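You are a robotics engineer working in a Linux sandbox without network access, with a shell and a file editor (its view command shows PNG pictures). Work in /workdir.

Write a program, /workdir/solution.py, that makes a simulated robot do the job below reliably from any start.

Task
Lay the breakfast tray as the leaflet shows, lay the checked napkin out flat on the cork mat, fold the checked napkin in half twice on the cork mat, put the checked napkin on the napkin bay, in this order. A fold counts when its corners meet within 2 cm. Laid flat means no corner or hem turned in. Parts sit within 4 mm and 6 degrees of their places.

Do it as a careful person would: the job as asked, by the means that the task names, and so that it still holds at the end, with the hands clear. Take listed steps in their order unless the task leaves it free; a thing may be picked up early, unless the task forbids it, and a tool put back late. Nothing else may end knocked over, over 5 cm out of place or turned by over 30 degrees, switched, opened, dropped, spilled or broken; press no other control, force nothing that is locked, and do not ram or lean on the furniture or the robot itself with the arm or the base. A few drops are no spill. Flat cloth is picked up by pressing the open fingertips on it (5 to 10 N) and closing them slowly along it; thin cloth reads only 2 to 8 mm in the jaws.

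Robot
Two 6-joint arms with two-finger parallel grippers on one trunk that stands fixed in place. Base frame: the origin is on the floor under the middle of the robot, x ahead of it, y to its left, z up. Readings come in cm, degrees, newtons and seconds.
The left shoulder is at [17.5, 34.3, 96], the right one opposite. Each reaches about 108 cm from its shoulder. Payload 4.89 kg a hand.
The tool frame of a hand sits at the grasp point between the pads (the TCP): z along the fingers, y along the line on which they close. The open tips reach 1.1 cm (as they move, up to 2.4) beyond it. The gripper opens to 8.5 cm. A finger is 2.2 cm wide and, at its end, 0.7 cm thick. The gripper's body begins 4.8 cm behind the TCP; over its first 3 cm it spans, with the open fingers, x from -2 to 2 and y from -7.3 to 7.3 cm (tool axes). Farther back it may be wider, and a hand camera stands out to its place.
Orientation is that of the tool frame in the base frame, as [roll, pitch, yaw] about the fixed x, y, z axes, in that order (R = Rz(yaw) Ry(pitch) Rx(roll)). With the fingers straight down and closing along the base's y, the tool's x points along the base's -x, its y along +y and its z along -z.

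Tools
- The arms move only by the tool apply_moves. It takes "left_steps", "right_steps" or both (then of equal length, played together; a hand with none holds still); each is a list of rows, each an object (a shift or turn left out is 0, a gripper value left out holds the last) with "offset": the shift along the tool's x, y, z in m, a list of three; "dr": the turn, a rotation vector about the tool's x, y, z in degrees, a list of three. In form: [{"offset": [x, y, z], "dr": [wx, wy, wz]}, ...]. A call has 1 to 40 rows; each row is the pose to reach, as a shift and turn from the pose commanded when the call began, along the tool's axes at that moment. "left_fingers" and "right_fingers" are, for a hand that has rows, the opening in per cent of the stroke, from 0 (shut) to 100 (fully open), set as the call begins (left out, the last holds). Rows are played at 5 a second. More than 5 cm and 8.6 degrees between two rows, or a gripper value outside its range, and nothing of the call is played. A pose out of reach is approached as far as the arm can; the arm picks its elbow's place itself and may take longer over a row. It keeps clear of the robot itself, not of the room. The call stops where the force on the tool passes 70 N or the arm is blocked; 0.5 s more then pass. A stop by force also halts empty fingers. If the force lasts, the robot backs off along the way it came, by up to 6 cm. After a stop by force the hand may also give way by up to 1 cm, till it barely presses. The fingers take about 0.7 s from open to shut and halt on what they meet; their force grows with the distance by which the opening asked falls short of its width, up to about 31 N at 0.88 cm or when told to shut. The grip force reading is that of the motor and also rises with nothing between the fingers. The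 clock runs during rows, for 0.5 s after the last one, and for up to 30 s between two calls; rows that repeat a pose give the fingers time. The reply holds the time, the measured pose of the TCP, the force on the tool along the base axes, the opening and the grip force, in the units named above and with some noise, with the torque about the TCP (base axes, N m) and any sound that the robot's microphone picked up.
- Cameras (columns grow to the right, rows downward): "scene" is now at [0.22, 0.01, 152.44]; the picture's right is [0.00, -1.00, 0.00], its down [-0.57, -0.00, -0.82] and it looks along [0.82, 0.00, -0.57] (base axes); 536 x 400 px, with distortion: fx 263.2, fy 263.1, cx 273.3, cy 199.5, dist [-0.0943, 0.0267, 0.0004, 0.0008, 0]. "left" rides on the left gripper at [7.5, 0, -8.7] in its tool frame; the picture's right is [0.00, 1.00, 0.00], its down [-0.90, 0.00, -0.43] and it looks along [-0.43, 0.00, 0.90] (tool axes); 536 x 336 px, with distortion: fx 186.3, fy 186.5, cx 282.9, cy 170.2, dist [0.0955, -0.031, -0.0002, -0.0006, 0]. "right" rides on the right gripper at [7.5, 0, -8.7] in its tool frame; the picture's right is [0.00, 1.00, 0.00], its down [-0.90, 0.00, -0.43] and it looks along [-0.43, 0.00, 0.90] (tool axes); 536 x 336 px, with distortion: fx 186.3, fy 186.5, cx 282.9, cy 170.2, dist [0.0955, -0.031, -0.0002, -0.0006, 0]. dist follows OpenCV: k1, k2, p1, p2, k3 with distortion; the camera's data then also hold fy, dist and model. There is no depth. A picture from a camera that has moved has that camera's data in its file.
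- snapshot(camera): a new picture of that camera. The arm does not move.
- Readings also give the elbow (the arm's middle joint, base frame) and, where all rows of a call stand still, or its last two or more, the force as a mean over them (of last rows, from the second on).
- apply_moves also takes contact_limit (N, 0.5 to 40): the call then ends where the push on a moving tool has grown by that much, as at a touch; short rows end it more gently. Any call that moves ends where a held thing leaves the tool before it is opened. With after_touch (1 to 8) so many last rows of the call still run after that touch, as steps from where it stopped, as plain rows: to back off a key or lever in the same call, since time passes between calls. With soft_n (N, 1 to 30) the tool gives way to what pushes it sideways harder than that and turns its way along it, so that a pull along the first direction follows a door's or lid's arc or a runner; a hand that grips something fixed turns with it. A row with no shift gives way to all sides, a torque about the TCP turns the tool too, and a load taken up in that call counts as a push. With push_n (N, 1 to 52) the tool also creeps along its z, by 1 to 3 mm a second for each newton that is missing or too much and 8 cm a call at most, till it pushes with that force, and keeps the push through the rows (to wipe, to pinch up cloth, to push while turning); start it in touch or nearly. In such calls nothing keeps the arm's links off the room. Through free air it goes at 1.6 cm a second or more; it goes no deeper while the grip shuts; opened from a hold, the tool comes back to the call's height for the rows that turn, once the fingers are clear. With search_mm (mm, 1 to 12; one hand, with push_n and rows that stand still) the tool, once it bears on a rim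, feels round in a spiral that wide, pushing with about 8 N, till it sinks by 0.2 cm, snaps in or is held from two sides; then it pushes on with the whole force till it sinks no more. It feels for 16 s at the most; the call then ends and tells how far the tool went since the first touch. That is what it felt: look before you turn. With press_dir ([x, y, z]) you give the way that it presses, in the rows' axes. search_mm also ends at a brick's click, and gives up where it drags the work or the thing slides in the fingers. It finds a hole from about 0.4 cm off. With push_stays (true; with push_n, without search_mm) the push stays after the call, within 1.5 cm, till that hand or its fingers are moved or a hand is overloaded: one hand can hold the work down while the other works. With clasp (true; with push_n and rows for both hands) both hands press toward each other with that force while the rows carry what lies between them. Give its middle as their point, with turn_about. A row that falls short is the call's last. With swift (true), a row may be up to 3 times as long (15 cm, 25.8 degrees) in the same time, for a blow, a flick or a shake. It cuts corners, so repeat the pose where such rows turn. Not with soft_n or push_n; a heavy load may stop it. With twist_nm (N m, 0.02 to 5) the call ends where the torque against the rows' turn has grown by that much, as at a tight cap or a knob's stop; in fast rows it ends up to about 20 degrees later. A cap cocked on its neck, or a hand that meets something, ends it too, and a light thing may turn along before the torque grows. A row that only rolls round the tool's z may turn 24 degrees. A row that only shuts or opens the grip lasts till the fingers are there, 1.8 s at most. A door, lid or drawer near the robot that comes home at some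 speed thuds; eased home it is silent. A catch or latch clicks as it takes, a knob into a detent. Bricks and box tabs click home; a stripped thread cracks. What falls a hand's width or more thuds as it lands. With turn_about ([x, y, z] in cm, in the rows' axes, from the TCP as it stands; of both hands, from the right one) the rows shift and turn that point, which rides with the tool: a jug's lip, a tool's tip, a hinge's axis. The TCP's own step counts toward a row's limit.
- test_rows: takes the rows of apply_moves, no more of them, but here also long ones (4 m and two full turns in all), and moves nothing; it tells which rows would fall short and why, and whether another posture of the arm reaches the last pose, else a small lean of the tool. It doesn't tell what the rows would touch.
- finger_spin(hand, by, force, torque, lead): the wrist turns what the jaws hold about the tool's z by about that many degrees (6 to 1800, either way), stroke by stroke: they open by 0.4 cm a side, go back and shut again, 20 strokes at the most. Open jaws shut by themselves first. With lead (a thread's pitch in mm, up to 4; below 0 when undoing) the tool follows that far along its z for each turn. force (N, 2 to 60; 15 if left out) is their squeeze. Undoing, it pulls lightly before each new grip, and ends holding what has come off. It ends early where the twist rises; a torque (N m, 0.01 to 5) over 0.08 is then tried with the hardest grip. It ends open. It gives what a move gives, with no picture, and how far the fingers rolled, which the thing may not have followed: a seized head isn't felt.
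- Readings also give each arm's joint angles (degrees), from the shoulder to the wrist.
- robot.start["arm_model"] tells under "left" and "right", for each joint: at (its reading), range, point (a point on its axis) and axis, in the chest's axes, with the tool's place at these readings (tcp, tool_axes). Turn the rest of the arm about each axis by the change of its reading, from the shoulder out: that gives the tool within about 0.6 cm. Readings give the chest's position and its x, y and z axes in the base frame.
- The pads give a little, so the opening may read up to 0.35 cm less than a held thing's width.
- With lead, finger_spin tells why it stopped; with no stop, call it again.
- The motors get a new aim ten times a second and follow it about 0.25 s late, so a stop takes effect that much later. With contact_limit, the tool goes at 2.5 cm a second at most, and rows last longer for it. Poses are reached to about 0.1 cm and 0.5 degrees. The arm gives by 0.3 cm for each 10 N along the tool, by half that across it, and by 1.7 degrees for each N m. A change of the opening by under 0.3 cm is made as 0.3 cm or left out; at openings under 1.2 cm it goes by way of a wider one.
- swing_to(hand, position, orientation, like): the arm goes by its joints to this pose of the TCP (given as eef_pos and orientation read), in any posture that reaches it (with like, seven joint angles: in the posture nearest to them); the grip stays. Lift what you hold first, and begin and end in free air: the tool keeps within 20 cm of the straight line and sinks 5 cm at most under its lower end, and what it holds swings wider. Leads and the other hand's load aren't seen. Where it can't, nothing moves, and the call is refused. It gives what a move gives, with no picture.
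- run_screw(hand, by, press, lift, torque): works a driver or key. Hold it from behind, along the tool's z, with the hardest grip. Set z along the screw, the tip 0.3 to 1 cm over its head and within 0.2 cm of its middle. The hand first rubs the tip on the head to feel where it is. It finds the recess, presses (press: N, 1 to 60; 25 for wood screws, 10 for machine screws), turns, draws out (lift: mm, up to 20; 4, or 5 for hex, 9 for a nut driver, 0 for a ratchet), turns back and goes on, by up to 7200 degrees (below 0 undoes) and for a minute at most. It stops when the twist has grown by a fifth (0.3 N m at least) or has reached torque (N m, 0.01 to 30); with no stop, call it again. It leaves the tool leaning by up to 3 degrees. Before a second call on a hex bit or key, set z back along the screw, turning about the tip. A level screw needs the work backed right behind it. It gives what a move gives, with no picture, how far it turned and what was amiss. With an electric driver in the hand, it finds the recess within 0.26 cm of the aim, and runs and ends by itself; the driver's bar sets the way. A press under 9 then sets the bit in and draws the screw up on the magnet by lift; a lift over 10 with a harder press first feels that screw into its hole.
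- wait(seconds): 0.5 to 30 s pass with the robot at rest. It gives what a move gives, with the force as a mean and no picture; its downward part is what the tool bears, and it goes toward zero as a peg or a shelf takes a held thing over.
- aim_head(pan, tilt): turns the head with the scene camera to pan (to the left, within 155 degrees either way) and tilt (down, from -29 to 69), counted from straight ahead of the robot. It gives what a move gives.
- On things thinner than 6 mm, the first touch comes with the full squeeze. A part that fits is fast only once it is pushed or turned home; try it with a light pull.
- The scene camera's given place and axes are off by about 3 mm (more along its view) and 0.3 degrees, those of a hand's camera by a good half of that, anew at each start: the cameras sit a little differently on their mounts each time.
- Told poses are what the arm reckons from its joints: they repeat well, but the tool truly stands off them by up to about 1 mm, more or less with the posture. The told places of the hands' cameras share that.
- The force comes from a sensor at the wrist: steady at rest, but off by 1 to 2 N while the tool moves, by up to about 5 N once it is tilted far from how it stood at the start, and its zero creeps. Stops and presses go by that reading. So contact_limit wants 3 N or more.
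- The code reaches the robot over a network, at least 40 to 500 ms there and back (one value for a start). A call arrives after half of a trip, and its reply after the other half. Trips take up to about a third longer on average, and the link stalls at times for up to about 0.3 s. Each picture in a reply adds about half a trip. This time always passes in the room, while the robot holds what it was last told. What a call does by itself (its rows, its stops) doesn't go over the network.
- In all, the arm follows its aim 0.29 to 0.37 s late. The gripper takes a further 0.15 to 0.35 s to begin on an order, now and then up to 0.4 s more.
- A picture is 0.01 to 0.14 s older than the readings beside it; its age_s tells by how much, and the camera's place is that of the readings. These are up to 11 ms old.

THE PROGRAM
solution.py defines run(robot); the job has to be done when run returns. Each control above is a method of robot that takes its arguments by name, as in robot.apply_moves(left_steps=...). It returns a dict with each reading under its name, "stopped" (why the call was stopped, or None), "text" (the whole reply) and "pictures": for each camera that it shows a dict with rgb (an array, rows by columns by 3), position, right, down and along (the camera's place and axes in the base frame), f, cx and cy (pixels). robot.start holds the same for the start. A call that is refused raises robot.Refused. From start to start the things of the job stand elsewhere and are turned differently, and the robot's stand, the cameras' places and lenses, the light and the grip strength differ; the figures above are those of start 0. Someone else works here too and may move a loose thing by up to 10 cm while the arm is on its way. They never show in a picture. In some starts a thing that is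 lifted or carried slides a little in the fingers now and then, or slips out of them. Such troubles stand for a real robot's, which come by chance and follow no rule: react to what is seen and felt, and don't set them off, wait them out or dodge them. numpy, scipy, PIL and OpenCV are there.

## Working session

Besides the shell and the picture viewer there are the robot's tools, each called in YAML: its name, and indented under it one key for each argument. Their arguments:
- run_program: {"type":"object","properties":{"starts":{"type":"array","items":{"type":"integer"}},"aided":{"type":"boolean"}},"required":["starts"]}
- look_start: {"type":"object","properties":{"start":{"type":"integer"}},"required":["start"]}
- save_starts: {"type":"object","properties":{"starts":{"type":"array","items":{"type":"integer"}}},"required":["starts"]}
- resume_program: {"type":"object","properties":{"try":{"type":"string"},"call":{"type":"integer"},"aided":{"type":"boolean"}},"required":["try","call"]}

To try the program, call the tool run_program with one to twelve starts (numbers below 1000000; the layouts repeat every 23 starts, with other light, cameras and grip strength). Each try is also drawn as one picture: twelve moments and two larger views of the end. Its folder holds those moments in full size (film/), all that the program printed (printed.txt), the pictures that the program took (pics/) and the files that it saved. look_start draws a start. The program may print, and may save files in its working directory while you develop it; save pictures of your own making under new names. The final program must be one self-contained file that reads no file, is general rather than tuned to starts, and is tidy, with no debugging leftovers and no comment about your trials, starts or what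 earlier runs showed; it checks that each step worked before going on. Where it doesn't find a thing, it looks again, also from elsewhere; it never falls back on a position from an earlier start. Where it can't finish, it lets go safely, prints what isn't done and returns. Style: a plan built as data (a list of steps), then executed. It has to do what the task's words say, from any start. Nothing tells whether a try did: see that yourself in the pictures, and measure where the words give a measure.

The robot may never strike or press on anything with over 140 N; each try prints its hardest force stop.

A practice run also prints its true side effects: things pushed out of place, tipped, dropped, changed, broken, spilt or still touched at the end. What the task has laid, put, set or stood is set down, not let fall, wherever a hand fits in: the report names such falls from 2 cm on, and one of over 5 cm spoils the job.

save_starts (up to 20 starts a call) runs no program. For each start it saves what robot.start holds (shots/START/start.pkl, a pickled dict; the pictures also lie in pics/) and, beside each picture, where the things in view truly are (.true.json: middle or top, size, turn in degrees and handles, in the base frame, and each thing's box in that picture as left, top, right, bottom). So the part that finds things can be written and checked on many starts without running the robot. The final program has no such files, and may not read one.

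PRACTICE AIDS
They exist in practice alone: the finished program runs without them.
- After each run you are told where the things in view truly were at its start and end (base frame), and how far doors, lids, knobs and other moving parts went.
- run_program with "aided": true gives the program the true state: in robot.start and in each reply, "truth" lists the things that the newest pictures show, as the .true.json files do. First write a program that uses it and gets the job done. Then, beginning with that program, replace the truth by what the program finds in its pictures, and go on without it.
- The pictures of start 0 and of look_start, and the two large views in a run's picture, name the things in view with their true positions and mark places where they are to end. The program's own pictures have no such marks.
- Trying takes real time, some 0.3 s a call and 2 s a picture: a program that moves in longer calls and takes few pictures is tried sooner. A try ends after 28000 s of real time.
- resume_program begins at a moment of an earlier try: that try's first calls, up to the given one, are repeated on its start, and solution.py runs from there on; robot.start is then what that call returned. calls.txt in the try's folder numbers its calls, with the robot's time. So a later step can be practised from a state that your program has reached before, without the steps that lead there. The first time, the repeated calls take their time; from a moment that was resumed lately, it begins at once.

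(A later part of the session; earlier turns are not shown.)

```bash
cd /workdir/dev; cat base.py; cat fold.py
```

```text
from dataclasses import dataclass
from functools import cached_property
from itertools import product

import numpy as np
import cv2
from scipy import ndimage, optimize
from scipy.spatial.transform import Rotation as Rot

# Lengths are in cm, angles in degrees, places in the base frame.
HANDS = ("left", "right")
SIDE = {"left": 1.0, "right": -1.0}
UP = np.array([0.0, 0.0, 1.0])
ARM_BASE, ARM_OFFSET, WRIST_LINK, HAND_LINK, ARM_REACH = np.array([6.0, 42.0, 96.0]), 13.4, 10.0, 24.2, 80.3
UPPER_ARM, FOREARM = 42.5, 39.2
STROKE, CAMERA = 8.5, np.array([7.5, 0.0, -8.7])
FINGERS_DOWN = np.diag([-1.0, 1.0, -1.0])


class Trouble(Exception):
    """A step did not work."""


# ---------------------------------------------------------------- geometry

def unit(deg):
    return np.stack([np.cos(np.radians(deg)), np.sin(np.radians(deg))], -1)


def heading(v):
    return float(np.degrees(np.arctan2(v[1], v[0])))


def wrap(angle, about=0.0, period=360.0):
    return (angle - about + period / 2) % period - period / 2 + about


def length(v):
    return np.linalg.norm(v, axis=-1)


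def ramp(v, lo, hi):
    return np.clip((v - lo) / (hi - lo), 0, 1)


def circle(radius, z=0.0, count=48):
    return np.c_[radius * unit(np.arange(count) * 360 / count), np.full(count, z)]


def grid(half, step):
    """Level offsets that fill a rectangle."""
    x, y = (np.arange(-h, h + 1e-6, step) for h in np.broadcast_to(half, 2))
    return np.stack(np.meshgrid(x, y, [0.0], indexing="ij"), -1)[:, :, 0]


def pose(place, yaw=0.0, lean=(0.0, 0.0)):
    """A pose is [x, y, z, yaw, lean x, lean y]: fingers down, turned by yaw, then tipped toward lean."""
    return np.r_[place, yaw, lean].astype(float)


def axes(q):
    return (Rot.from_rotvec([q[5], -q[4], 0], degrees=True) * Rot.from_euler("z", q[3], degrees=True)).as_matrix() @ FINGERS_DOWN


def posed(place, r, near_yaw):
    """The pose whose tool has the axes r."""
    lean = np.degrees(np.arccos(np.clip(-r[2, 2], -1, 1))) * unit(heading(r[:, 2]))
    turn = axes(pose(np.zeros(3), 0, lean)).T @ r
    return pose(place, wrap(-heading(turn[:, 0]), near_yaw), lean)


def moved(q, by):
    return q + np.r_[by, np.zeros(6 - len(by))]


def radial(hand, p):
    """Heading from an arm's base to a point."""
    return heading([p[0] - ARM_BASE[0], p[1] - SIDE[hand] * ARM_BASE[1]])


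def reaches(hand, q, limit=ARM_REACH):
    z = axes(q)[:, 2]
    wrist = q[:3] - HAND_LINK * z - ARM_BASE * [1, SIDE[hand], 1]
    pan = heading(wrist) + SIDE[hand] * np.degrees(np.arcsin(min(1.0, ARM_OFFSET / length(wrist[:2]))))
    across = np.r_[unit(pan + 90), 0]
    link = np.cross(z, across)
    wrist = wrist - WRIST_LINK * link / length(link)
    wrist, link = (np.array([v[:2] @ unit(pan), v[2]]) for v in (wrist, link))
    stretch = length(wrist)
    bend = np.degrees(np.arccos(min(1.0, (FOREARM ** 2 + stretch ** 2 - UPPER_ARM ** 2) / (2 * FOREARM * stretch))))
    return stretch < limit and abs(q[3] - pan) < 165 and bend - heading(wrist) + heading(link) < 180


def leaning(hand, place, yaw, level_tips=False, most=70):
    """The most upright pose that the arm reaches there, or None; level_tips keeps both tips at one height."""
    way = radial(hand, place)
    if level_tips:
        way = wrap(yaw, way, 180)
    poses = (pose(place, yaw, tilt * unit(way)) for tilt in np.arange(0, most + 1, 2.0))
    return next((q for q in poses if reaches(hand, q)), None)


def tip_reach(gap):
    """How far the fingertips stand out beyond the TCP."""
    return 2.4 - 1.3 * (gap / STROKE) ** 2.5


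def hand_points(q, gap):
    """Points on the faces of the fingers, the gripper's body and its camera that can meet something below."""
    g, tip = gap / 2, tip_reach(gap)
    finger = [(1.1, g, tip), (1.1, g + 0.8, tip), (1.1, g + 1.4, tip - 1.8), (1.3, g + 1.7, tip - 3.2),
              (1.9, g + 2.8, tip - 4.2), (2.0, 4.8 + 0.6 * g, -4.8), (3.6, 2.0, -5.2)]
    points = [(sx * x, sy * y, z) for x, y, z in finger for sx in (-1, 0, 1) for sy in (-1, 1)]
    points += [(x, y, z) for x, z in ((5.5, -7.3), (8.0, -7.3), (10.0, -8.5), (10.0, -12.0)) for y in (-2.6, 0, 2.6)]
    return q[:3] + np.array(points) @ axes(q).T


def clearance(points, things):
    """The least distance from the points to upright cylinders, each given as (foot, radius, height)."""
    return min([np.maximum(length(points[:, :2] - foot[:2]) - radius, points[:, 2] - foot[2] - height).min()
                for foot, radius, height in things], default=np.inf)


# ---------------------------------------------------------------- cameras

class Picture:
    def __init__(self, data, hands=()):
        self.rgb = np.ascontiguousarray(data["rgb"], np.uint8)
        self.pos = np.array(data["position"], float)
        u, _, vt = np.linalg.svd(np.array([data["right"], data["down"], data["along"]], float))
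        self.R = u @ vt
        self.K = np.array([[data["f"], 0, data["cx"]], [0, data.get("fy", data["f"]), data["cy"]], [0, 0, 1.0]])
        self.dist = np.array(data.get("dist", np.zeros(5)), float)
        self.free = np.zeros(self.rgb.shape[:2], np.uint8)
        self.free[2:-2, 2:-2] = 1
        for q, gap in hands:
            self.blank_hand(q[:3], axes(q), gap)

    def project(self, points):
        c = (np.asarray(points, float) - self.pos) @ self.R.T
        x, y = (c[..., k] / np.maximum(c[..., 2], 1e-3) for k in (0, 1))
        r2 = x * x + y * y
        k1, k2, p1, p2, k3 = self.dist
        gain = 1 + r2 * (k1 + r2 * (k2 + r2 * k3))
        u = x * gain + 2 * p1 * x * y + p2 * (r2 + 2 * x * x)
        v = y * gain + p1 * (r2 + 2 * y * y) + 2 * p2 * x * y
        pixels = np.stack([u * self.K[0, 0] + self.K[0, 2], v * self.K[1, 1] + self.K[1, 2]], -1)
        pixels[r2 > 3.0] = -1e3
        return pixels

    def sample(self, layer, pixels, nearest=False):
        """A layer's values at pixels of any shape; 0 outside the picture."""
        flat = pixels.reshape(-1, 2).astype(np.float32)
        flat = np.pad(flat, ((0, -len(flat) % 1000), (0, 0))).reshape(-1, 1000, 2)
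        values = cv2.remap(layer, flat, None, cv2.INTER_NEAREST if nearest else cv2.INTER_LINEAR)
        return values.reshape(-1, *layer.shape[2:])[:pixels[..., 0].size].reshape(*pixels.shape[:-1], *layer.shape[2:])

    def shows(self, pixels):
        return self.sample(self.free, pixels, True) > 0

    @cached_property
    def log(self):
        return cv2.GaussianBlur(np.log(self.rgb.astype(np.float32) + 8), (0, 0), 0.6)

    @cached_property
    def tint(self):
        """Redness, yellowness and brightness, each counted from those of the green table top."""
        tint = np.dstack([self.log[..., 0] - self.log[..., 1], self.log[..., 1] - self.log[..., 2], self.log.mean(-1)])
        table = (tint[..., 0] < -0.03) & (tint[..., 1] > 0.06) & (tint[..., 2] > 3.9) & (self.free > 0)
        return tint - (np.median(tint[table], 0) if table.sum() > 300 else np.float32([-0.15, 0.22, 4.7]))

    def blank_hand(self, p, r, gap):
        """Marks the pixels that a gripper covers."""
        def block(*levels):
            return np.array([[s * x, y, z] for x, y0, y1, z in levels for s in (-1, 1) for y in (y0, y1)])
        g, tip = gap / 2, tip_reach(gap) + 0.2
        finger = [block((1.3, g - 0.2, g + 1.0, tip), (1.4, g - 0.2, g + 2.0, tip - 4.0)),
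                  block((2.1, g + 0.2, g + 3.2, tip - 3.6), (2.1, 0.6, 5.0 + 0.6 * g, -6.5), (2.1, 0.6, 5.5, -9.0))]
        blocks = finger + [f * [1, -1, 1] for f in finger] + [block((3.6, -4.5, 4.5, -5.2), (4.0, -4.5, 4.5, -9.0))]
        if length(self.pos - p - r @ CAMERA) > 1.5:
            blocks.append(block((7.5, -5, 5, -7.0), (7.5, -5, 5, -30.0)) + [2.5, 0, 0])
        mix = np.linspace(0, 1, 7)[:, None, None, None]
        for b in blocks:
            pixels = self.project(p + (b[:, None] * mix + b[None] * (1 - mix)).reshape(-1, 3) @ r.T)
            pixels = pixels[pixels[:, 0] > -999]
            if len(pixels) > 2:
                cv2.fillConvexPoly(self.free, cv2.convexHull(pixels.astype(np.int32)), 0)


# ---------------------------------------------------------------- motion

class Body:
    """The robot, moved by poses in the base frame."""

    def __init__(self, robot):
        self.robot, self.last = robot, dict(robot.start)
        self.yaw = {hand: 0.0 for hand in HANDS}
        self.mount_error = {hand: np.zeros(6) for hand in HANDS}

    def call(self, control, **args):
        try:
            self.last.update(getattr(self.robot, control)(**args))
        except self.robot.Refused as refusal:
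            raise Trouble(f"{control} was refused: {refusal}") from None

    def at(self, hand):
        r = Rot.from_euler("xyz", self.last[hand + "_orientation"], degrees=True).as_matrix()
        q = posed(self.last[hand + "_eef_pos"], r, self.yaw[hand])
        self.yaw[hand] = q[3]
        return q

    def gap(self, hand):
        return self.last[hand + "_finger_gap"]

    def force(self, hand):
        return np.array(self.last[hand + "_ft_force"], float)

    def snap(self, camera):
        self.call("snapshot", camera=camera)
        pic = Picture(self.last["pictures"][camera], [(self.at(h), self.gap(h)) for h in HANDS])
        if camera in HANDS:
            shift, turn = self.mount_error[camera].reshape(2, 3) @ axes(self.at(camera)).T
            pic.pos, pic.R = pic.pos + shift, Rot.from_rotvec(turn).apply(pic.R)
        return pic

    def play(self, rows, gaps=None, **options):
        """Plays up to 40 poses for each hand in rows."""
        for hand, poses in rows.items():
            q0 = self.at(hand)
            r0 = axes(q0)
            options[hand + "_steps"] = [
                {"offset": (r0.T @ (q[:3] - q0[:3]) / 100).tolist(),
                 "dr": Rot.from_matrix(r0.T @ axes(q)).as_rotvec(degrees=True).tolist()} for q in poses]
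            if gaps and hand in gaps:
                options[hand + "_fingers"] = float(np.clip(100 * gaps[hand] / STROKE, 0, 100))
            self.yaw[hand] = (q0[3] + poses[-1][3]) / 2
        self.call("apply_moves", **options)
        return self.last["stopped"]

    def go(self, ways, gaps=None, step=4.5, rest=0, **options):
        """Moves hands together through their lists of poses; returns why the move was stopped, or None."""
        ways = {h: np.atleast_2d(w) for h, w in ways.items()}
        rows = {h: [self.at(h)] for h in ways}
        for leg in range(max(len(w) for w in ways.values())):
            ends = {h: (rows[h][-1], w[min(leg, len(w) - 1)]) for h, w in ways.items()}
            n = int(np.ceil(max(max(length(b[:3] - a[:3]) / step, length(b[3:] - a[3:]) / 7.5, 1e-3)
                                for a, b in ends.values())))
            for h, (a, b) in ends.items():
                rows[h] += [a + (b - a) * k / n for k in range(1, n + 1)]
        rows = {h: r[1:] + r[-1:] * rest for h, r in rows.items()}
        for first in range(0, len(next(iter(rows.values()))), 38):
            part = {h: r[first:first + 38] for h, r in rows.items()}
            if self.play(part, gaps if first == 0 else None, **options):
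                return self.last["stopped"]
            if "push_n" not in options and any(length(self.at(h)[:3] - r[-1][:3]) > 0.9 for h, r in part.items()):
                return "the arm fell short"
        return None

    def move(self, ways, gaps=None, **options):
        """Like go, for moves that nothing should stop."""
        stop = self.go(ways, gaps, **options)
        if stop:
            raise Trouble(stop)

    def stay(self, hands, gap=None, rows=2, **options):
        gaps = None if gap is None else {h: gap for h in hands}
        return self.play({h: [self.at(h)] * rows for h in hands}, gaps, **options)

    def raise_to(self, hands, z):
        low = {h: moved(self.at(h), (z - self.at(h)[2]) * UP) for h in hands if self.at(h)[2] < z - 0.5}
        return self.go({h: within_reach(h, q) for h, q in low.items()}) if low else None


def within_reach(hand, q):
    """The pose, leaned further if the arm needs that."""
    way = unit(radial(hand, q))
    for extra in np.arange(0, 60, 2.0):
        if reaches(hand, q + np.r_[0, 0, 0, 0, extra * way]):
            return q + np.r_[0, 0, 0, 0, extra * way]
    raise Trouble(f"the {hand} arm does not reach {q[:3].round()}")


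def view_pose(hand, target, distance, yaw=None, least=-10):
    """A pose from which the hand's camera sees the target clear of the fingers, from as steeply as it can."""
    yaw = 0.7 * radial(hand, target) if yaw is None else yaw
    for tilt in np.arange(least, 50, 2.0):
        q = pose(target, yaw, tilt * unit(yaw))
        q[:3] -= distance * axes(pose(target, yaw, (tilt + 9.5) * unit(yaw)))[:, 2] + axes(q) @ CAMERA
        if reaches(hand, q):
            break
    return q


# ---------------------------------------------------------------- folding the napkin

TABLE_EDGE = -22.8      # from the mat's middle
OVERHANG, LEVEL_DIP, SCOOP_GAP, HEM_INSET = 2.3, 10.0, 4.6, 2.3
SHEET, STRIP, SQUARE = np.array([[31.1, 31.1], [15.7, 31.1], [15.9, 15.7]])


def hem_pose(hand, spot, height, dip, way=0.0, skew=0.0):
    """The pose for a hem that lies between the fingers; the cloth runs from them along the heading way, down by dip."""
    yaw = -90 * SIDE[hand]
    for d in dip + np.arange(50.0) * np.sign(33 - dip):
        r = Rot.from_euler("ZYZ", [way, d, skew], degrees=True).as_matrix() @ axes(pose(np.zeros(3), yaw, (90, 0)))
        q = posed(np.r_[spot, TABLE_Z + height] - tip_reach(0) * r[:, 2], r, yaw + way)
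        if reaches(hand, q):
            return q
    raise Trouble(f"the {hand} arm does not reach the napkin at {np.round(spot)}")


def nose_at(q, gap, x, height):
    """The level pose, moved so that the foremost corner of the lower fingertip is at x and that high over the table."""
    r = axes(q)
    nose = r @ [1.1 * np.sign(r[0, 0]), -gap / 2 * np.sign(r[2, 1]), tip_reach(gap)]
    return np.r_[x - nose[0], q[1], TABLE_Z + height - nose[2], q[3:]]


class Folding(ClothWork):
    """The napkin is slid till a hem overhangs the table's edge, where the fingers can take all its layers by their faces."""

    def edge_at(self, width):
        """The place on the table's edge that is handiest for a napkin of this width."""
        mat, room = self.table.mat, MAT_HALF - 1.5 - width / 2
        return np.array([mat[0] + TABLE_EDGE, np.clip(0, mat[1] - room, mat[1] + room)])

    def see_as(self, size, near, short_by=0.0):
        """The napkin's outline and heading; it has to lie as a rectangle of that size, less what may overhang."""
        for again in (True, False):
            view = self.look("left", near, 12 + size.max(), 0, 0.14 * SHEET.prod() / size.prod())
            if view.area > 0.6 * size.prod():
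                quad = view.quad()
                excess = quad.sides - np.tile(size[::-1], 2)
                rep(f"SEE {misfit(self.body)} {view.area:.0f} {view.grain():.1f} {excess.round(1)} {quad.short.round(1)} {quad.tips[1].round(1)} {quad.tips[2].round(1)}", [])
                if excess.max() < 1.4 and (excess + [0, short_by, 0, short_by]).min() > -1.4 and quad.short.max() < 2.0 + short_by:
                    return quad, view.grain()
            if again:
                near = self.survey().middle
        raise Trouble("the napkin does not lie as it should")

    def slide(self, start, legs):
        """Presses on the napkin with the open fingers and moves it as a whole; a leg is (place, turn)."""
        body = self.body
        q = tips_at(pose(np.zeros(3)), start)
        shifts = [np.r_[place - start, 0, turn, 0, 0] for place, turn in legs]
        hand = next((h for h in HANDS if all(reaches(h, moved(q + shift, 7 * UP)) for shift in [0] + shifts)), None)
        if hand is None:
            raise Trouble("no hand reaches the napkin to slide it")
        self.alone(hand, moved(q, 7 * UP), STROKE)
        body.move({hand: moved(q, -0.8 * UP)}, step=2, rest=1)
        body.stay([hand], rows=4, push_n=5)
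        body.move({hand: [body.at(hand) + shift for shift in shifts]}, step=1.2, rest=1, push_n=5)
        body.move({hand: moved(body.at(hand), 6 * UP)})

    def overhang(self, size, near, edge):
        """Slides the near hem over the edge; returns where its middle would be if it did not droop, and its heading."""
        quad, way = self.see_as(size, near)
        depth = (size[0] + quad.sides[1::2].mean()) / 2
        hem, goal = quad.middle - depth / 2 * unit(way), edge - [OVERHANG, 0]
        for _ in range(4):
            self.slide(hem + 7 * unit(way), [(goal + [7, 0] + 0.06 * (goal - hem), -way)])
            quad, way = self.see_as(size, goal + [depth / 2, 0], OVERHANG + 1.5)
            hem = quad.tips[[0, 3]].mean(0) - depth * unit(way)
            log("hem", hem - goal, way)
            if abs(hem[0] - goal[0]) + size[1] / 2 * abs(unit(way)[1]) < 0.6 and abs(hem[1] - goal[1]) < 2:
                return hem, way
        raise Trouble("the napkin does not slide to the table's edge")

    def take_hem(self, grip, edge):
        """Scoops the drooping hem up with the lower fingers and shuts them on it; grip(spot, height, dip) gives the poses."""
        body = self.body
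        hands = list(grip(edge, 0, LEVEL_DIP))

        def noses(back, height, dip=LEVEL_DIP, gap=SCOOP_GAP):
            return {h: nose_at(q, gap, edge[0] - back, height) for h, q in grip(edge - [back + 1, 0], height + 1, dip).items()}

        body.move(together([grip(edge - [0, 0], 15, 55), noses(3, 5, 30), noses(3, -1, 18), noses(2.4, -2.8), noses(0.7, -2.8)]),
                  {h: SCOOP_GAP for h in hands}, rest=1)
        before = {h: body.at(h) for h in hands}
        touched = body.go(noses(-0.7, -2.8), step=0.15, contact_limit=3.5)
        feel = 0.7 - np.mean([body.at(h)[0] - before[h][0] for h in hands])
        rep(f"at face {feel:.2f} {bool(touched)}", hands)
        if touched:
            edge = edge - [feel, 0]
        body.move(together([noses(0.12, -2.8), noses(0.12, -1.9), noses(0.5, -1.2), noses(0.7, -0.2), noses(0.15, -0.1)]), step=0.5, rest=1)
        rep("scooped", hands)
        body.move(noses(0.15, 0.5, gap=0), {h: 0 for h in hands}, step=0.3, rest=2)
        shots("taken", hands)
        self.check_grip(hands)

    def hem_corner(self, hand, near):
        """Where the near hem and the side of the cloth meet, on that hand's side."""
        view = ClothView(self.body.snap(hand), self.table.mat, near, 11.0, 0.07, 0.2)
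        x, y = ((view.outline(view.cloth) - near) * [1, SIDE[hand]]).T if view.area else np.zeros((2, 0))
        hem = x[(x < 4.5) & (y < -2) & (y > -6.5)]
        side = y[(np.abs(x - np.median(hem) - 3) < 1.5) & (y > -4)] if len(hem) else []
        if not len(side):
            raise Trouble("the napkin's lower hem is not to be seen")
        return near + [np.median(hem), SIDE[hand] * np.median(side)]

    def fold(self, size, near):
        """Takes the near hem, draws the other end onto the mat over the edge, and brings the hem back over that end."""
        body, width = self.body, size[1]
        edge = self.edge_at(width)
        hem, askew = self.overhang(size, near, edge)
        edge[1] = hem[1]

        def pair(centre, height, dip, way=0.0):
            splay = 12 * (width < 20)
            return {h: hem_pose(h, centre + SIDE[h] * (width / 2 - HEM_INSET) * unit(way + 90), height, dip, way, -splay * SIDE[h])
                    for h in HANDS}

        def follow(points, step, origin=edge, way=0.0):
            body.move(together([pair(origin + s * unit(way), z, dip, way) for s, z, dip in points]), step=step, rest=2)

        body.move({"right": moved(pair(edge, 15, 55)["right"], [0, -14, 0]), "left": pair(edge, 15, 55)["left"]})
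        self.take_hem(pair, edge)
        depth = np.mean([(body.at(h)[:3] + tip_reach(0) * axes(body.at(h))[:, 2])[0] for h in HANDS]) - hem[0]
        follow([(0, 4, 25), (1, 14, 60), (0, 27, 90), (-4, 31, 90), (-4, 23, 90)], 3.5)
        self.check_grip()
        follow([(3, 22, 90), (12, 19, 90), (22.5, 17, 90), (21.5, 12.5, 80), (15.5, 7.5, 60)], 2.3)
        self.check_grip()
        left, right = (self.hem_corner(h, edge + [4.5, SIDE[h] * width / 2]) for h in HANDS)
        rep(f"B {left.round(2)} {right.round(2)} depth {depth:.2f}", [])
        way, lower = heading(left - right) - 90, (left + right) / 2
        follow([(4, 3.5, 45), (0, 1.6, 35)], 1.5, lower + depth * unit(way), way - askew)
        rep("laid")
        self.let_go(HANDS, 1.8)
        return lower + [NAPKIN / 4, 0]

    def fold_once(self):
        self.middle = self.fold(SHEET, self.table.mat - [4, 2])
        self.see_as(STRIP, self.middle)

    def fold_again(self):
        quad, way = self.see_as(STRIP, self.middle)
        rep("STRIP", [])
        middle = self.edge_at(STRIP[0]) + [NAPKIN / 2 + 2, 0]
        self.slide(quad.middle, [(np.array([middle[0], quad.middle[1]]), 0), (middle, -90 - way)])
        self.middle = self.fold(STRIP[::-1], middle)

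    def carry_to_bay(self):
        """The left hand takes the four corners together, hangs the napkin by them and lays it along its diagonal."""
        body, bay = self.body, self.table.tray + BAY
        edge = self.edge_at(SQUARE[1])
        edge[1] = max(edge[1] - 4, self.table.mat[1] - 12)
        rep("SQUARE", [])
        hem, _ = self.overhang(SQUARE, self.middle, edge)
        edge[1] = hem[1] + SQUARE[1] / 2 - 2.0

        def hand(spot, height, dip, way=0.0):
            return {"left": hem_pose("left", spot, height, dip, way, -way)}

        self.take_hem(hand, edge)
        end, out = bay + (SQUARE / 2 - 2.0) * [-1, 1], unit(-45)
        body.move(together([hand(edge, 4, 25, -20), hand(edge + [5, -3], 14, 60, -45), hand(edge + [10, -2], 22.5, 85, -45),
                            hand(end + 20 * out, 22.5, 85, -45)]), step=2.5, rest=3)
        self.check_grip(["left"])
        body.move(together([hand(end + 16 * out, 15, 75, -45), hand(end + 7 * out, 6, 58, -35), hand(end, *self.last_pose)]), step=2, rest=1)
        shots("in bay", ["left"])
        self.let_go(["left"], 1.8)
        self.look("left", bay, 24, 0)
        rep(f"END {misfit(body)} {(truth_corners(body).mean(0)[:2] - bay).round(1)}", [])
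        q = tips_at(pose(np.zeros(3), -45), bay + 1.5 * out, 0.6 + 0.3)
        body.move({"left": [moved(q, 5 * UP), q]}, {"left": 0}, step=2.5, rest=2)
        body.move({"left": moved(q, -9.5 * out)}, step=1.0, rest=1)
        rep("stroked", ["left"])
        body.move({"left": moved(body.at("left"), 6 * UP)})
        self.look("left", bay, 24, 0)
        rep(f"IRONED {misfit(body)}", [])
```

```bash
cd /workdir/dev; cat cloth.py; cat table.py setup.py ex.py e32.py
```

```text
# ---------------------------------------------------------------- laying the napkin out

PINCH_GAP, PINCH_INSET, PINCH_PUSH = 3.4, 1.3, 7.0
TIP_FLAW, HEM_FLAW = 1.15, 0.8


def other(hand):
    return HANDS[1 - HANDS.index(hand)]


def together(steps):
    """Turns a list of {hand: pose} into {hand: list of poses}."""
    return {hand: [step[hand] for step in steps] for hand in steps[0]}


def tips_at(q, spot, height=0.0):
    """The pose, moved so that the lowest edge of the shut fingertips is that high over cloth at a spot."""
    r = axes(q)
    edge = -r[:, :2] @ (np.clip(5 * r[2, :2], -1, 1) * [1.1, 0.7])
    return np.r_[np.r_[spot, TABLE_Z + 0.25 + height] - tip_reach(0) * r[:, 2] - edge, q[3:]]


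class ClothWork:
    """What all the work with the napkin shares."""

    def __init__(self, body, table):
        self.body, self.table = body, table

    def on_mat(self, dx, dy, height):
        return np.r_[self.table.mat + [dx, dy], TABLE_Z + height]

    def parked(self, hand):
        return pose(self.on_mat(-27, 36 * SIDE[hand], 24))

    def alone(self, hand, q, gap):
        """Brings one hand to a pose over the mat, the other one out of its way."""
        body, idle = self.body, other(hand)
        body.raise_to(HANDS, TABLE_Z + 11)
        if length(body.at(idle)[:2] - q[:2]) < 24:
            body.move({idle: self.parked(idle)})
        body.move({hand: q, idle: self.parked(idle)}, {hand: gap}, rest=1)

    def look(self, hand, target, distance, yaw=None, height=0.1):
        self.alone(hand, view_pose(hand, np.r_[target, TABLE_Z], distance, yaw), STROKE)
        return ClothView(self.body.snap(hand), self.table.mat, height=height)

    def survey(self):
        for hand, shift in (("right", [-7, -1]), ("left", [-2, 6]), ("right", [-14, -8])):
            view = self.look(hand, self.table.mat + shift, 43, 0)
            rep(f"survey {view.area:.0f}", [])
            if view.area > 40:
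                return view
        raise Trouble("the napkin is not to be seen on the mat")

    def tips(self, hand):
        q = self.body.at(hand)
        return q[:2] - tips_at(q, np.zeros(2))[:2]

    def holds(self, hand):
        return 0.04 < self.body.gap(hand) < 1.6

    def pinch(self, poses, slack=0.0):
        """Presses the open fingertips on the cloth and shuts them; two hands first slide together by slack each."""
        body = self.body
        low = (0.2 - tip_reach(0) + tip_reach(PINCH_GAP)) * UP
        body.move({h: [moved(q, 3.5 * UP), moved(q, low)] for h, q in poses.items()}, {h: PINCH_GAP for h in poses}, step=3, rest=1)
        body.stay(poses, rows=4, push_n=PINCH_PUSH)
        if slack:
            body.go({h: moved(body.at(h), slack * unit(heading(poses[other(h)] - poses[h]))) for h in poses}, step=0.5, push_n=PINCH_PUSH)
        rep("pushed", list(poses))
        body.stay(poses, 0, rows=5, push_n=PINCH_PUSH)
        rep('shut', list(poses))
        body.go({h: moved(body.at(h), 1.5 * UP) for h in poses}, {h: 0 for h in poses})
        rep("pinched", list(poses))

    def check_grip(self, hands=HANDS):
        if not all(self.holds(h) for h in hands):
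            raise Trouble("the napkin is not in the fingers")

    def let_go(self, hands, gap=3.0):
        """Opens the fingers and draws them back along their own length."""
        body = self.body
        body.stay(hands, gap, rows=4)
        body.go({h: within_reach(h, moved(body.at(h), -7 * axes(body.at(h))[:, 2])) for h in hands}, step=1.8)
        rep("let go", list(hands))


class Spreading(ClothWork):
    def reaching(self, hand, spot, height, yaw):
        q = leaning(hand, np.r_[spot, TABLE_Z + height + 2.7], yaw, level_tips=height < 5)
        return tips_at(within_reach(hand, pose(np.r_[spot, TABLE_Z + height + 2.7], yaw)) if q is None else q, spot, height)

    def corner_grip(self, hand, tip, inward, partner=None):
        """The pose that pinches a corner along its diagonal and keeps the hem to a partner untwisted, or None."""
        yaw, slack = wrap(heading(inward) + 90, radial(hand, tip), 180), 90
        if partner is not None:
            yaw, slack = wrap(wrap(yaw, heading(partner - tip), 180), radial(hand, tip)), 40
        options = []
        for turn in range(-slack, slack + 1, 10):
            q = leaning(hand, np.r_[tip, TABLE_Z + 8], yaw + turn, level_tips=True, most=34)
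            if q is not None and self.table.room(q := tips_at(q, tip + PINCH_INSET * inward), PINCH_GAP) > 0.8:
                options.append((abs(turn) + 1.5 * length(q[4:]), q))
        return min(options, key=lambda o: o[0])[1] if options else None

    def take(self, grips):
        """Looks at the corners from close by and pinches them; grips maps a hand to its (corner, pose). Returns a corner."""
        body = self.body
        hover = {h: within_reach(h, moved(q, 7 * UP)) for h, (_, q) in grips.items()}
        if len(grips) == 1:
            self.alone(*next(iter(hover.items())), STROKE)
        else:
            body.move({"right": within_reach("right", moved(hover["right"], [0, -4, 6]))})
        empty = list(grips)
        for deeper in (0.0, 0.2, 0.6):
            body.move({h: hover[h] for h in empty}, {h: STROKE for h in empty}, rest=2)
            poses = {}
            for h in empty:
                corner, q = grips[h]
                view = ClothView(body.snap(h), self.table.mat, corner.tip, 12.0, 0.07)
                near = [c for c in view.corners() if length(c.tip - corner.tip) < 3.5]
                log("aim", h, corner.tip, corner.score, [(c.tip.round(2).tolist(), round(c.score, 2)) for c in near])
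                if near:
                    corner = max(near, key=lambda c: c.score - 0.12 * length(c.tip - corner.tip))
                elif not view.area or length(view.outline(view.cloth) - corner.tip).min() > 1.5:
                    raise Trouble("the napkin is no longer where it was seen")
                poses[h] = tips_at(q, corner.tip + (PINCH_INSET + deeper) * corner.inward)
            self.pinch(poses, slack=1.5 * (len(poses) - 1))
            empty = [h for h in grips if not self.holds(h)]
            if not empty:
                return corner
        raise Trouble("the fingers do not catch the cloth")

    def lay_down(self, turn=0):
        """Both hands hang the napkin out at the table's edge and draw it over that edge onto the mat.

        If they turn out to hold a diagonal, the left one lets go instead, and the answer is False."""
        body, mat = self.body, self.table.mat
        ends, yaws = {h: self.tips(h) for h in HANDS}, {h: body.at(h)[3] for h in HANDS}
        middle, span = (ends["left"] + ends["right"]) / 2, ends["left"] - ends["right"]
        final = {"left": -50, "right": 50 + turn}

        def pair(centre, height, width, share=1.0):
            across = unit(heading(span) + share * (90 - heading(span)))
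            return {h: self.reaching(h, centre + SIDE[h] * width / 2 * across, height, yaws[h] + share * (final[h] - yaws[h]))
                    for h in HANDS}

        front, width = mat + [-28.5, -2], min(length(span), NAPKIN - 4) - 1
        body.move(together([pair(middle, 12, width, 0)] + [
            pair(middle + s * (front - middle), 12 + 20 * min(1, 1.5 * s), width, s) for s in (0.33, 0.67, 1.0)]))
        taut = body.go(pair(front, 32, NAPKIN + 4), contact_limit=3.0, step=1.0)
        rep("taut")
        self.check_grip()
        if not taut:
            body.move(pair(front, 32, NAPKIN - 8))
            body.stay(["left"], 3.0, rows=4)
            body.move({"left": self.parked("left")})
            return False
        width = length(self.tips("left") - self.tips("right")) - 0.8
        far = mat + [NAPKIN / 2 - 5.0, min(-2, 11.5 - width / 2)]
        body.move(together([pair(front, 32, width), pair(front, 20, width), pair(front + [14, 0], 12, width),
                            pair(far - [6, 0], 3.5, width), pair(far, 1.0, width)]), step=3.5, rest=1)
        rep(f"laid {width:.1f}")
        self.let_go(HANDS)
        return True

    def draw_out(self, turn):
        """The right hand hangs the napkin at the table's edge and draws it across the mat; the left one looks at it."""
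        body = self.body
        way = [(-14, 4, 30), (-28.5, 15, 32), (-28.5, 15, 21), (-14, 3, 14), (10, -15, 5)]
        if self.tips("right")[0] < self.table.mat[0] - 21:
            way[0] = (-24, 10, 30)
        body.move({"left": self.parked("left"), "right": within_reach("right", moved(body.at("right"), 12 * UP))}, {"left": STROKE})
        body.move({"right": [leaning("right", self.on_mat(*p), 45 + turn) for p in way]}, step=4)
        rep("drawn out", ["right"])
        body.move({"left": view_pose("left", self.on_mat(-10, 2, 0), 33)}, rest=1)
        view = ClothView(body.snap("left"), self.table.mat)
        self.check_grip(["right"])
        if not view.area:
            raise Trouble("the napkin is not to be seen on the mat")
        return view

    def take_one(self, corners):
        for corner in corners:
            q = self.corner_grip("right", corner.tip, corner.inward)
            if q is not None:
                return self.take({"right": (corner, q)})
        raise Trouble("no corner of the napkin is within reach")

    def take_second(self, view, tip):
        inward = unit(heading(view.xy[view.cloth & (length(view.xy - tip) < 4)].mean(0) - tip))
        log("shoulder", tip, inward)
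        for deeper in (0.0, 0.5, 1.0):
            q = self.corner_grip("left", tip + deeper * inward, inward)
            if q is None:
                raise Trouble("the left hand does not reach the napkin")
            self.body.move({"left": within_reach("left", moved(q, 8 * UP))}, {"left": STROKE})
            self.pinch({"left": q})
            if self.holds("left"):
                break
        self.check_grip()

    def open_heap(self, view):
        """Draws the napkin out by a corner, then lays it down by that corner and by the next one, or its widest point."""
        first = self.take_one((view if view.area > 300 else self.look("right", view.middle, 25)).corners())
        turn, changed_corner, turned_over = 0, False, False
        for _ in range(4):
            view, held = self.draw_out(turn), self.tips("right")
            line, corners = view.outline(view.cloth), view.corners()
            reach, leftward = length(line - held), unit(heading(view.middle - held) - 90)
            neighbours = [c.tip for c in corners if c.score > 0.8 and 22 < length(c.tip - held) < NAPKIN
                          and (first.score < 0.8 or (c.kind + first.kind) % 2)]
            free = [tip for tip in neighbours if (tip - held) @ leftward > 2]
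            aside = (line - held) @ leftward - 10 * ((reach < min(26, reach.max() - 6)) | (line[:, 0] < self.table.mat[0] - 20))
            tip = free[0] if free else line[np.argmax(aside)]
            log("drawn", view.area, reach.max(), "WPR"[first.kind], first.score, len(free), len(neighbours), length(tip - held), [("WPR"[c.kind], c.tip.round(1).tolist(), round(c.score, 2), round(length(c.tip - held))) for c in corners[:4]])
            if not neighbours and reach.max() < 33 and not changed_corner:
                self.body.move({"right": self.reaching("right", held, 0.8, 45 + turn)})
                self.let_go(["right"])
                first = self.take_one([c for c in corners if length(c.tip - held) > reach.max() - 4])
                turn, changed_corner = 0, True
                continue
            if free or turned_over or (length(tip - held) < 33 and not neighbours):
                self.take_second(view, tip)
                if self.lay_down(turn):
                    return
            turn, turned_over = -180 - turn, True
        raise Trouble("two neighbouring corners of the napkin are not to be had")

    def hem_grips(self, left, right):
        grips = {"left": (left, self.corner_grip("left", left.tip, left.inward, right.tip)),
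                 "right": (right, self.corner_grip("right", right.tip, right.inward, left.tip))}
        return grips if all(q is not None for _, q in grips.values()) else None

    def free_hem(self, view):
        """Grips at the two ends of a whole hem that lies open, or None."""
        corners, options = [c for c in view.corners() if c.score > 0.62], []
        for a in corners:
            for b in corners:
                hem = a.tip - b.tip
                askew = max(min(abs(wrap(heading(e) - heading(hem), 0, 180)) for e in c.edges) for c in (a, b))
                if a.score + b.score > 1.55 and NAPKIN - 3 < length(hem) < NAPKIN + 1.5 and askew < 15 and hem[1] > 0.4 * NAPKIN:
                    options.append((a.score + b.score + 0.2 * ((a.kind + b.kind) % 2), self.hem_grips(a, b)))
        return max((o for o in options if o[1]), key=lambda o: o[0], default=(0, None))[1]

    def comb(self, depth, place, inward):
        """Strokes outward just over the cloth with the shut fingertips, which turns a flap back; False if out of reach."""
        stroke = [(2 * depth + 2.2, 7), (2 * depth + 2.2, 0.1), (0.3, 0.1), (0.3, 5)]
        options = []
        for hand, roll, turn in product(HANDS, (0, 90, 180, 270), (-30, 0, 30)):
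            way = radial(hand, place)
            yaw = wrap(heading(inward) + 90 + roll, way)
            for tilt in range(0, 61, 4):
                poses = [tips_at(pose(np.zeros(3), yaw, tilt * unit(way + turn)), place + s * inward, z) for s, z in stroke]
                if all(reaches(hand, q) for q in poses[::-1]):
                    if min(self.table.room(q) for q in poses) > 0.9:
                        cost = tilt + roll % 180 / 4 + abs(yaw - way) / 15 + 0.1 * length(self.body.at(hand)[:2] - place)
                        options.append((cost, hand, poses))
                    break
        if not options:
            return False
        _, hand, poses = min(options, key=lambda o: o[0])
        self.alone(hand, within_reach(hand, moved(poses[0], 3 * UP)), 0)
        self.body.move({hand: [poses[0], moved(poses[1], 1.5 * UP)]}, step=3)
        self.body.move({hand: poses[1:3]}, step=0.7, rest=1)
        rep(f"combed {depth:.1f}", [hand])
        self.body.move({hand: poses[3]})
        return True

    def smooth(self, quad):
        """Looks at each corner from close by and turns back what is turned in; tells whether all is flat."""
        for k, hand in ((0, "left"), (1, "left"), (3, "right"), (2, "right")):
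            tip, inward = quad.tips[k], quad.inward[k]
            for combed in range(4):
                yaw = wrap(heading(inward) + 90, radial(hand, tip), 180)
                self.alone(hand, view_pose(hand, np.r_[tip + 2 * inward, TABLE_Z], 24, yaw), STROKE)
                view = ClothView(self.body.snap(hand), self.table.mat, tip + 5 * inward, 14.0, 0.08)
                flaws = view.flaws(tip, inward) if view.area > 60 else None
                rep(f"corner {k} {flaws and [round(float(f[0]), 2) for f in flaws]} {flaws and flaws[0][1].round(1)}", [])
                if flaws is None:
                    return False
                excess = [flaw[0] - most for flaw, most in zip(flaws, (TIP_FLAW, HEM_FLAW, HEM_FLAW))]
                if max(excess) < 0:
                    break
                if combed == 3 or not self.comb(*flaws[np.argmax(excess)]):
                    return False
        return True

    def set_free(self):
        """After a mishap: brings what the hands still hold down on the mat, and lets go."""
        body = self.body
        busy = [h for h in HANDS if self.holds(h)]
        if len(busy) == 1 and body.at(busy[0])[2] > TABLE_Z + 7:
            hand, idle = busy[0], other(busy[0])
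            body.move({idle: self.parked(idle)}, {idle: STROKE})
            spot = self.table.mat + [4, -4 * SIDE[hand]]
            body.move({hand: [self.reaching(hand, p, z, radial(hand, spot)) for p, z in ((spot - [20, 0], 22), (spot, 1))]})
        elif len(busy) == 2 and body.at("left")[2] > TABLE_Z + 7:
            shift = self.table.mat - (self.tips("left") + self.tips("right")) / 2
            body.move({h: self.reaching(h, self.tips(h) + shift, 1.5, body.at(h)[3]) for h in HANDS})
        self.let_go(HANDS)

    def spread(self):
        by_hem = False
        for _ in range(9):
            view = self.survey()
            quad = view.quad() if view.area > 0.87 * NAPKIN ** 2 else None
            if quad:
                log("quad", quad.tips, quad.sides, quad.short, quad.dent)
            try:
                if quad and quad.sides.min() > NAPKIN - 1.6 and np.abs(quad.tips - self.table.mat).max() < MAT_HALF and self.smooth(quad):
                    return
                grips = None
                if quad:
                    view = self.survey()
                    quad = view.quad()
                    grips = self.hem_grips(*(Corner(quad.tips[k] + quad.short[k] * quad.inward[k], quad.inward[[k, k]], 0, 0, 0) for k in (1, 2)))
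                elif not by_hem:
                    grips = self.free_hem(view)
                by_hem = False
                if grips:
                    self.take(grips)
                    if not self.lay_down():
                        raise Trouble("the hands did not hold one hem")
                    by_hem = True
                else:
                    self.open_heap(view)
            except Trouble as trouble:
                log("TROUBLE", str(trouble))
                self.set_free()
        raise Trouble("the napkin does not come to lie flat")


class Table:
    """What is known of the table: where the tray, its wells, the mat and the parts are."""

    def __init__(self):
        self.tray = self.mat = None
        self.wells, self.feet = {}, {}

    def things(self, but=()):
        return [(foot, part.radius, part.height) for part, foot in self.feet.items() if part not in but]

    def room(self, q, gap=0.0):
        """How far a hand stays from the breakfast tray and the crockery, and its body from the table."""
        points = hand_points(q, gap)
        beside = (np.abs(points[:, :2] - self.tray) - np.array(TRAY_SIZE) / 2).max(1)
        body = points[length(points - q[:3]) > 5]
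        return min(np.maximum(beside, points[:, 2] - TRAY_RIM).min(), body[:, 2].min() - TABLE_Z, clearance(points, self.things()))

import os,re
def setup(robot):
    b = Body(robot); t=Table()
    m=re.search(r'(\d+)_start(\d+)',os.getcwd()); run_no,n=int(m.group(1)),int(m.group(2))
    t.mat=np.array(MATS[n%23],float); t.tray=t.mat+[0,34.5]
    for part,k in ((SALT,'far right'),(GLASS,'far left'),(CUP,'near left'),(POT,'near right')): t.feet[part]=np.r_[t.tray+WELLS[k][:2],TRAY_FLOOR]
    t.feet[LID]=t.feet[POT]+3.75*UP; t.feet[EGG]=t.feet[CUP]+2.5*UP
    return b,t,run_no,n
def truth_corners(b): return np.array(b.T['checked napkin']['own_corners'])
def misfit(b):
    c=truth_corners(b); d=c[:,None]-c[None]
    return f"planar {length(d[...,:2]).max():.1f} 3d {length(d).max():.1f}"
MATS=[[85, -7], [85, -12], [85, -7], [85, -17], [85, -12], [85, -7], [90, -12], [85, -17], [85, -12], [85, -7], [85, -7], [85, -12], [85, -12], [85, -2], [85, -7], [90, -12], [85, -7], [85, -7], [85, 3], [85, -17], [85, -7], [85, -17], [85, -2]]

import time, json, builtins, traceback
_LOG=open('log.txt','w')
_B=[None]
def log(*a):
    a=[np.round(x,2).tolist() if isinstance(x,(np.ndarray,float,np.floating)) else x for x in a]
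    builtins.print(f"[{_B[0].last.get('t')} c{_B[0].n}]" if _B[0] else '',*a,file=_LOG,flush=True)
TRUTHS=[]
_init=Body.__init__
def init_log(self,robot):
    _init(self,robot); _B[0]=self; self.n=0; self.T={t['name']:t for t in robot.start.get('truth') or []}
Body.__init__=init_log
_call=Body.call
def call_log(self,c,**a):
    self.n+=1
    _call(self,c,**a)
    self.T.update({t['name']:t for t in self.last.get('truth') or []})
    if c!='snapshot' and self.last['stopped']: log('   stop:',self.last['stopped'][:110])
Body.call=call_log
_snap=Body.snap
def snap_log(self,cam):
    p=_snap(self,cam)
    TRUTHS.append(dict(cam=cam,n=self.n,t=self.last.get('t'),truth=self.last.get('truth'),gap={h:self.gap(h) for h in HANDS},q={h:self.at(h).tolist() for h in HANDS}))
    json.dump(TRUTHS,open('truths.json','w'))
    return p
Body.snap=snap_log
_go=Body.go
def go_log(self,ways,*a,**k):
    r=_go(self,ways,*a,**k)
    if r=='the arm fell short': log('   SHORT',{h:(np.atleast_2d(w)[-1].round(1).tolist(),self.at(h).round(1).tolist()) for h,w in ways.items()},[l for l in self.last['text'].split('\n') if ':' not in l[:26]][:2])
    return r
Body.go=go_log
def rep(tag,hs=HANDS):
    b=_B[0]; n=b.T.get('checked napkin')
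    s=' | '.join(f"{h[0]} {b.at(h).round(1).tolist()} F{b.last[h+'_ft_force']} g{b.gap(h)}/{b.last[h+'_grip_force']}".replace(', ',',') for h in hs)
    log(f"{tag}: {s}", str(n['own_corners']).replace(' ','')+f" {n['lies_open']}" if n else '')
def shots(tag,hs=HANDS):
    b=_B[0]
    for h in hs: b.snap(h); TRUTHS[-1]['tag']=tag
    rep(tag,hs)

def run(robot):
    b,t,r,n=setup(robot)
    V=[(2.1,42,-5),(2.0,62,-20)][[0,1,2,3,5,6,7,13,15,18,19,21].index(n)%2]
    log('variant',V)
    try:
        s=Spreading(b,t); s.spread(); rep('FLAT',[])
        w=Folding(b,t); w.last_pose=V; w.fold_once(); w.fold_again(); w.carry_to_bay()
    except Exception: log(traceback.format_exc()); print(traceback.format_exc()[-100:])
```

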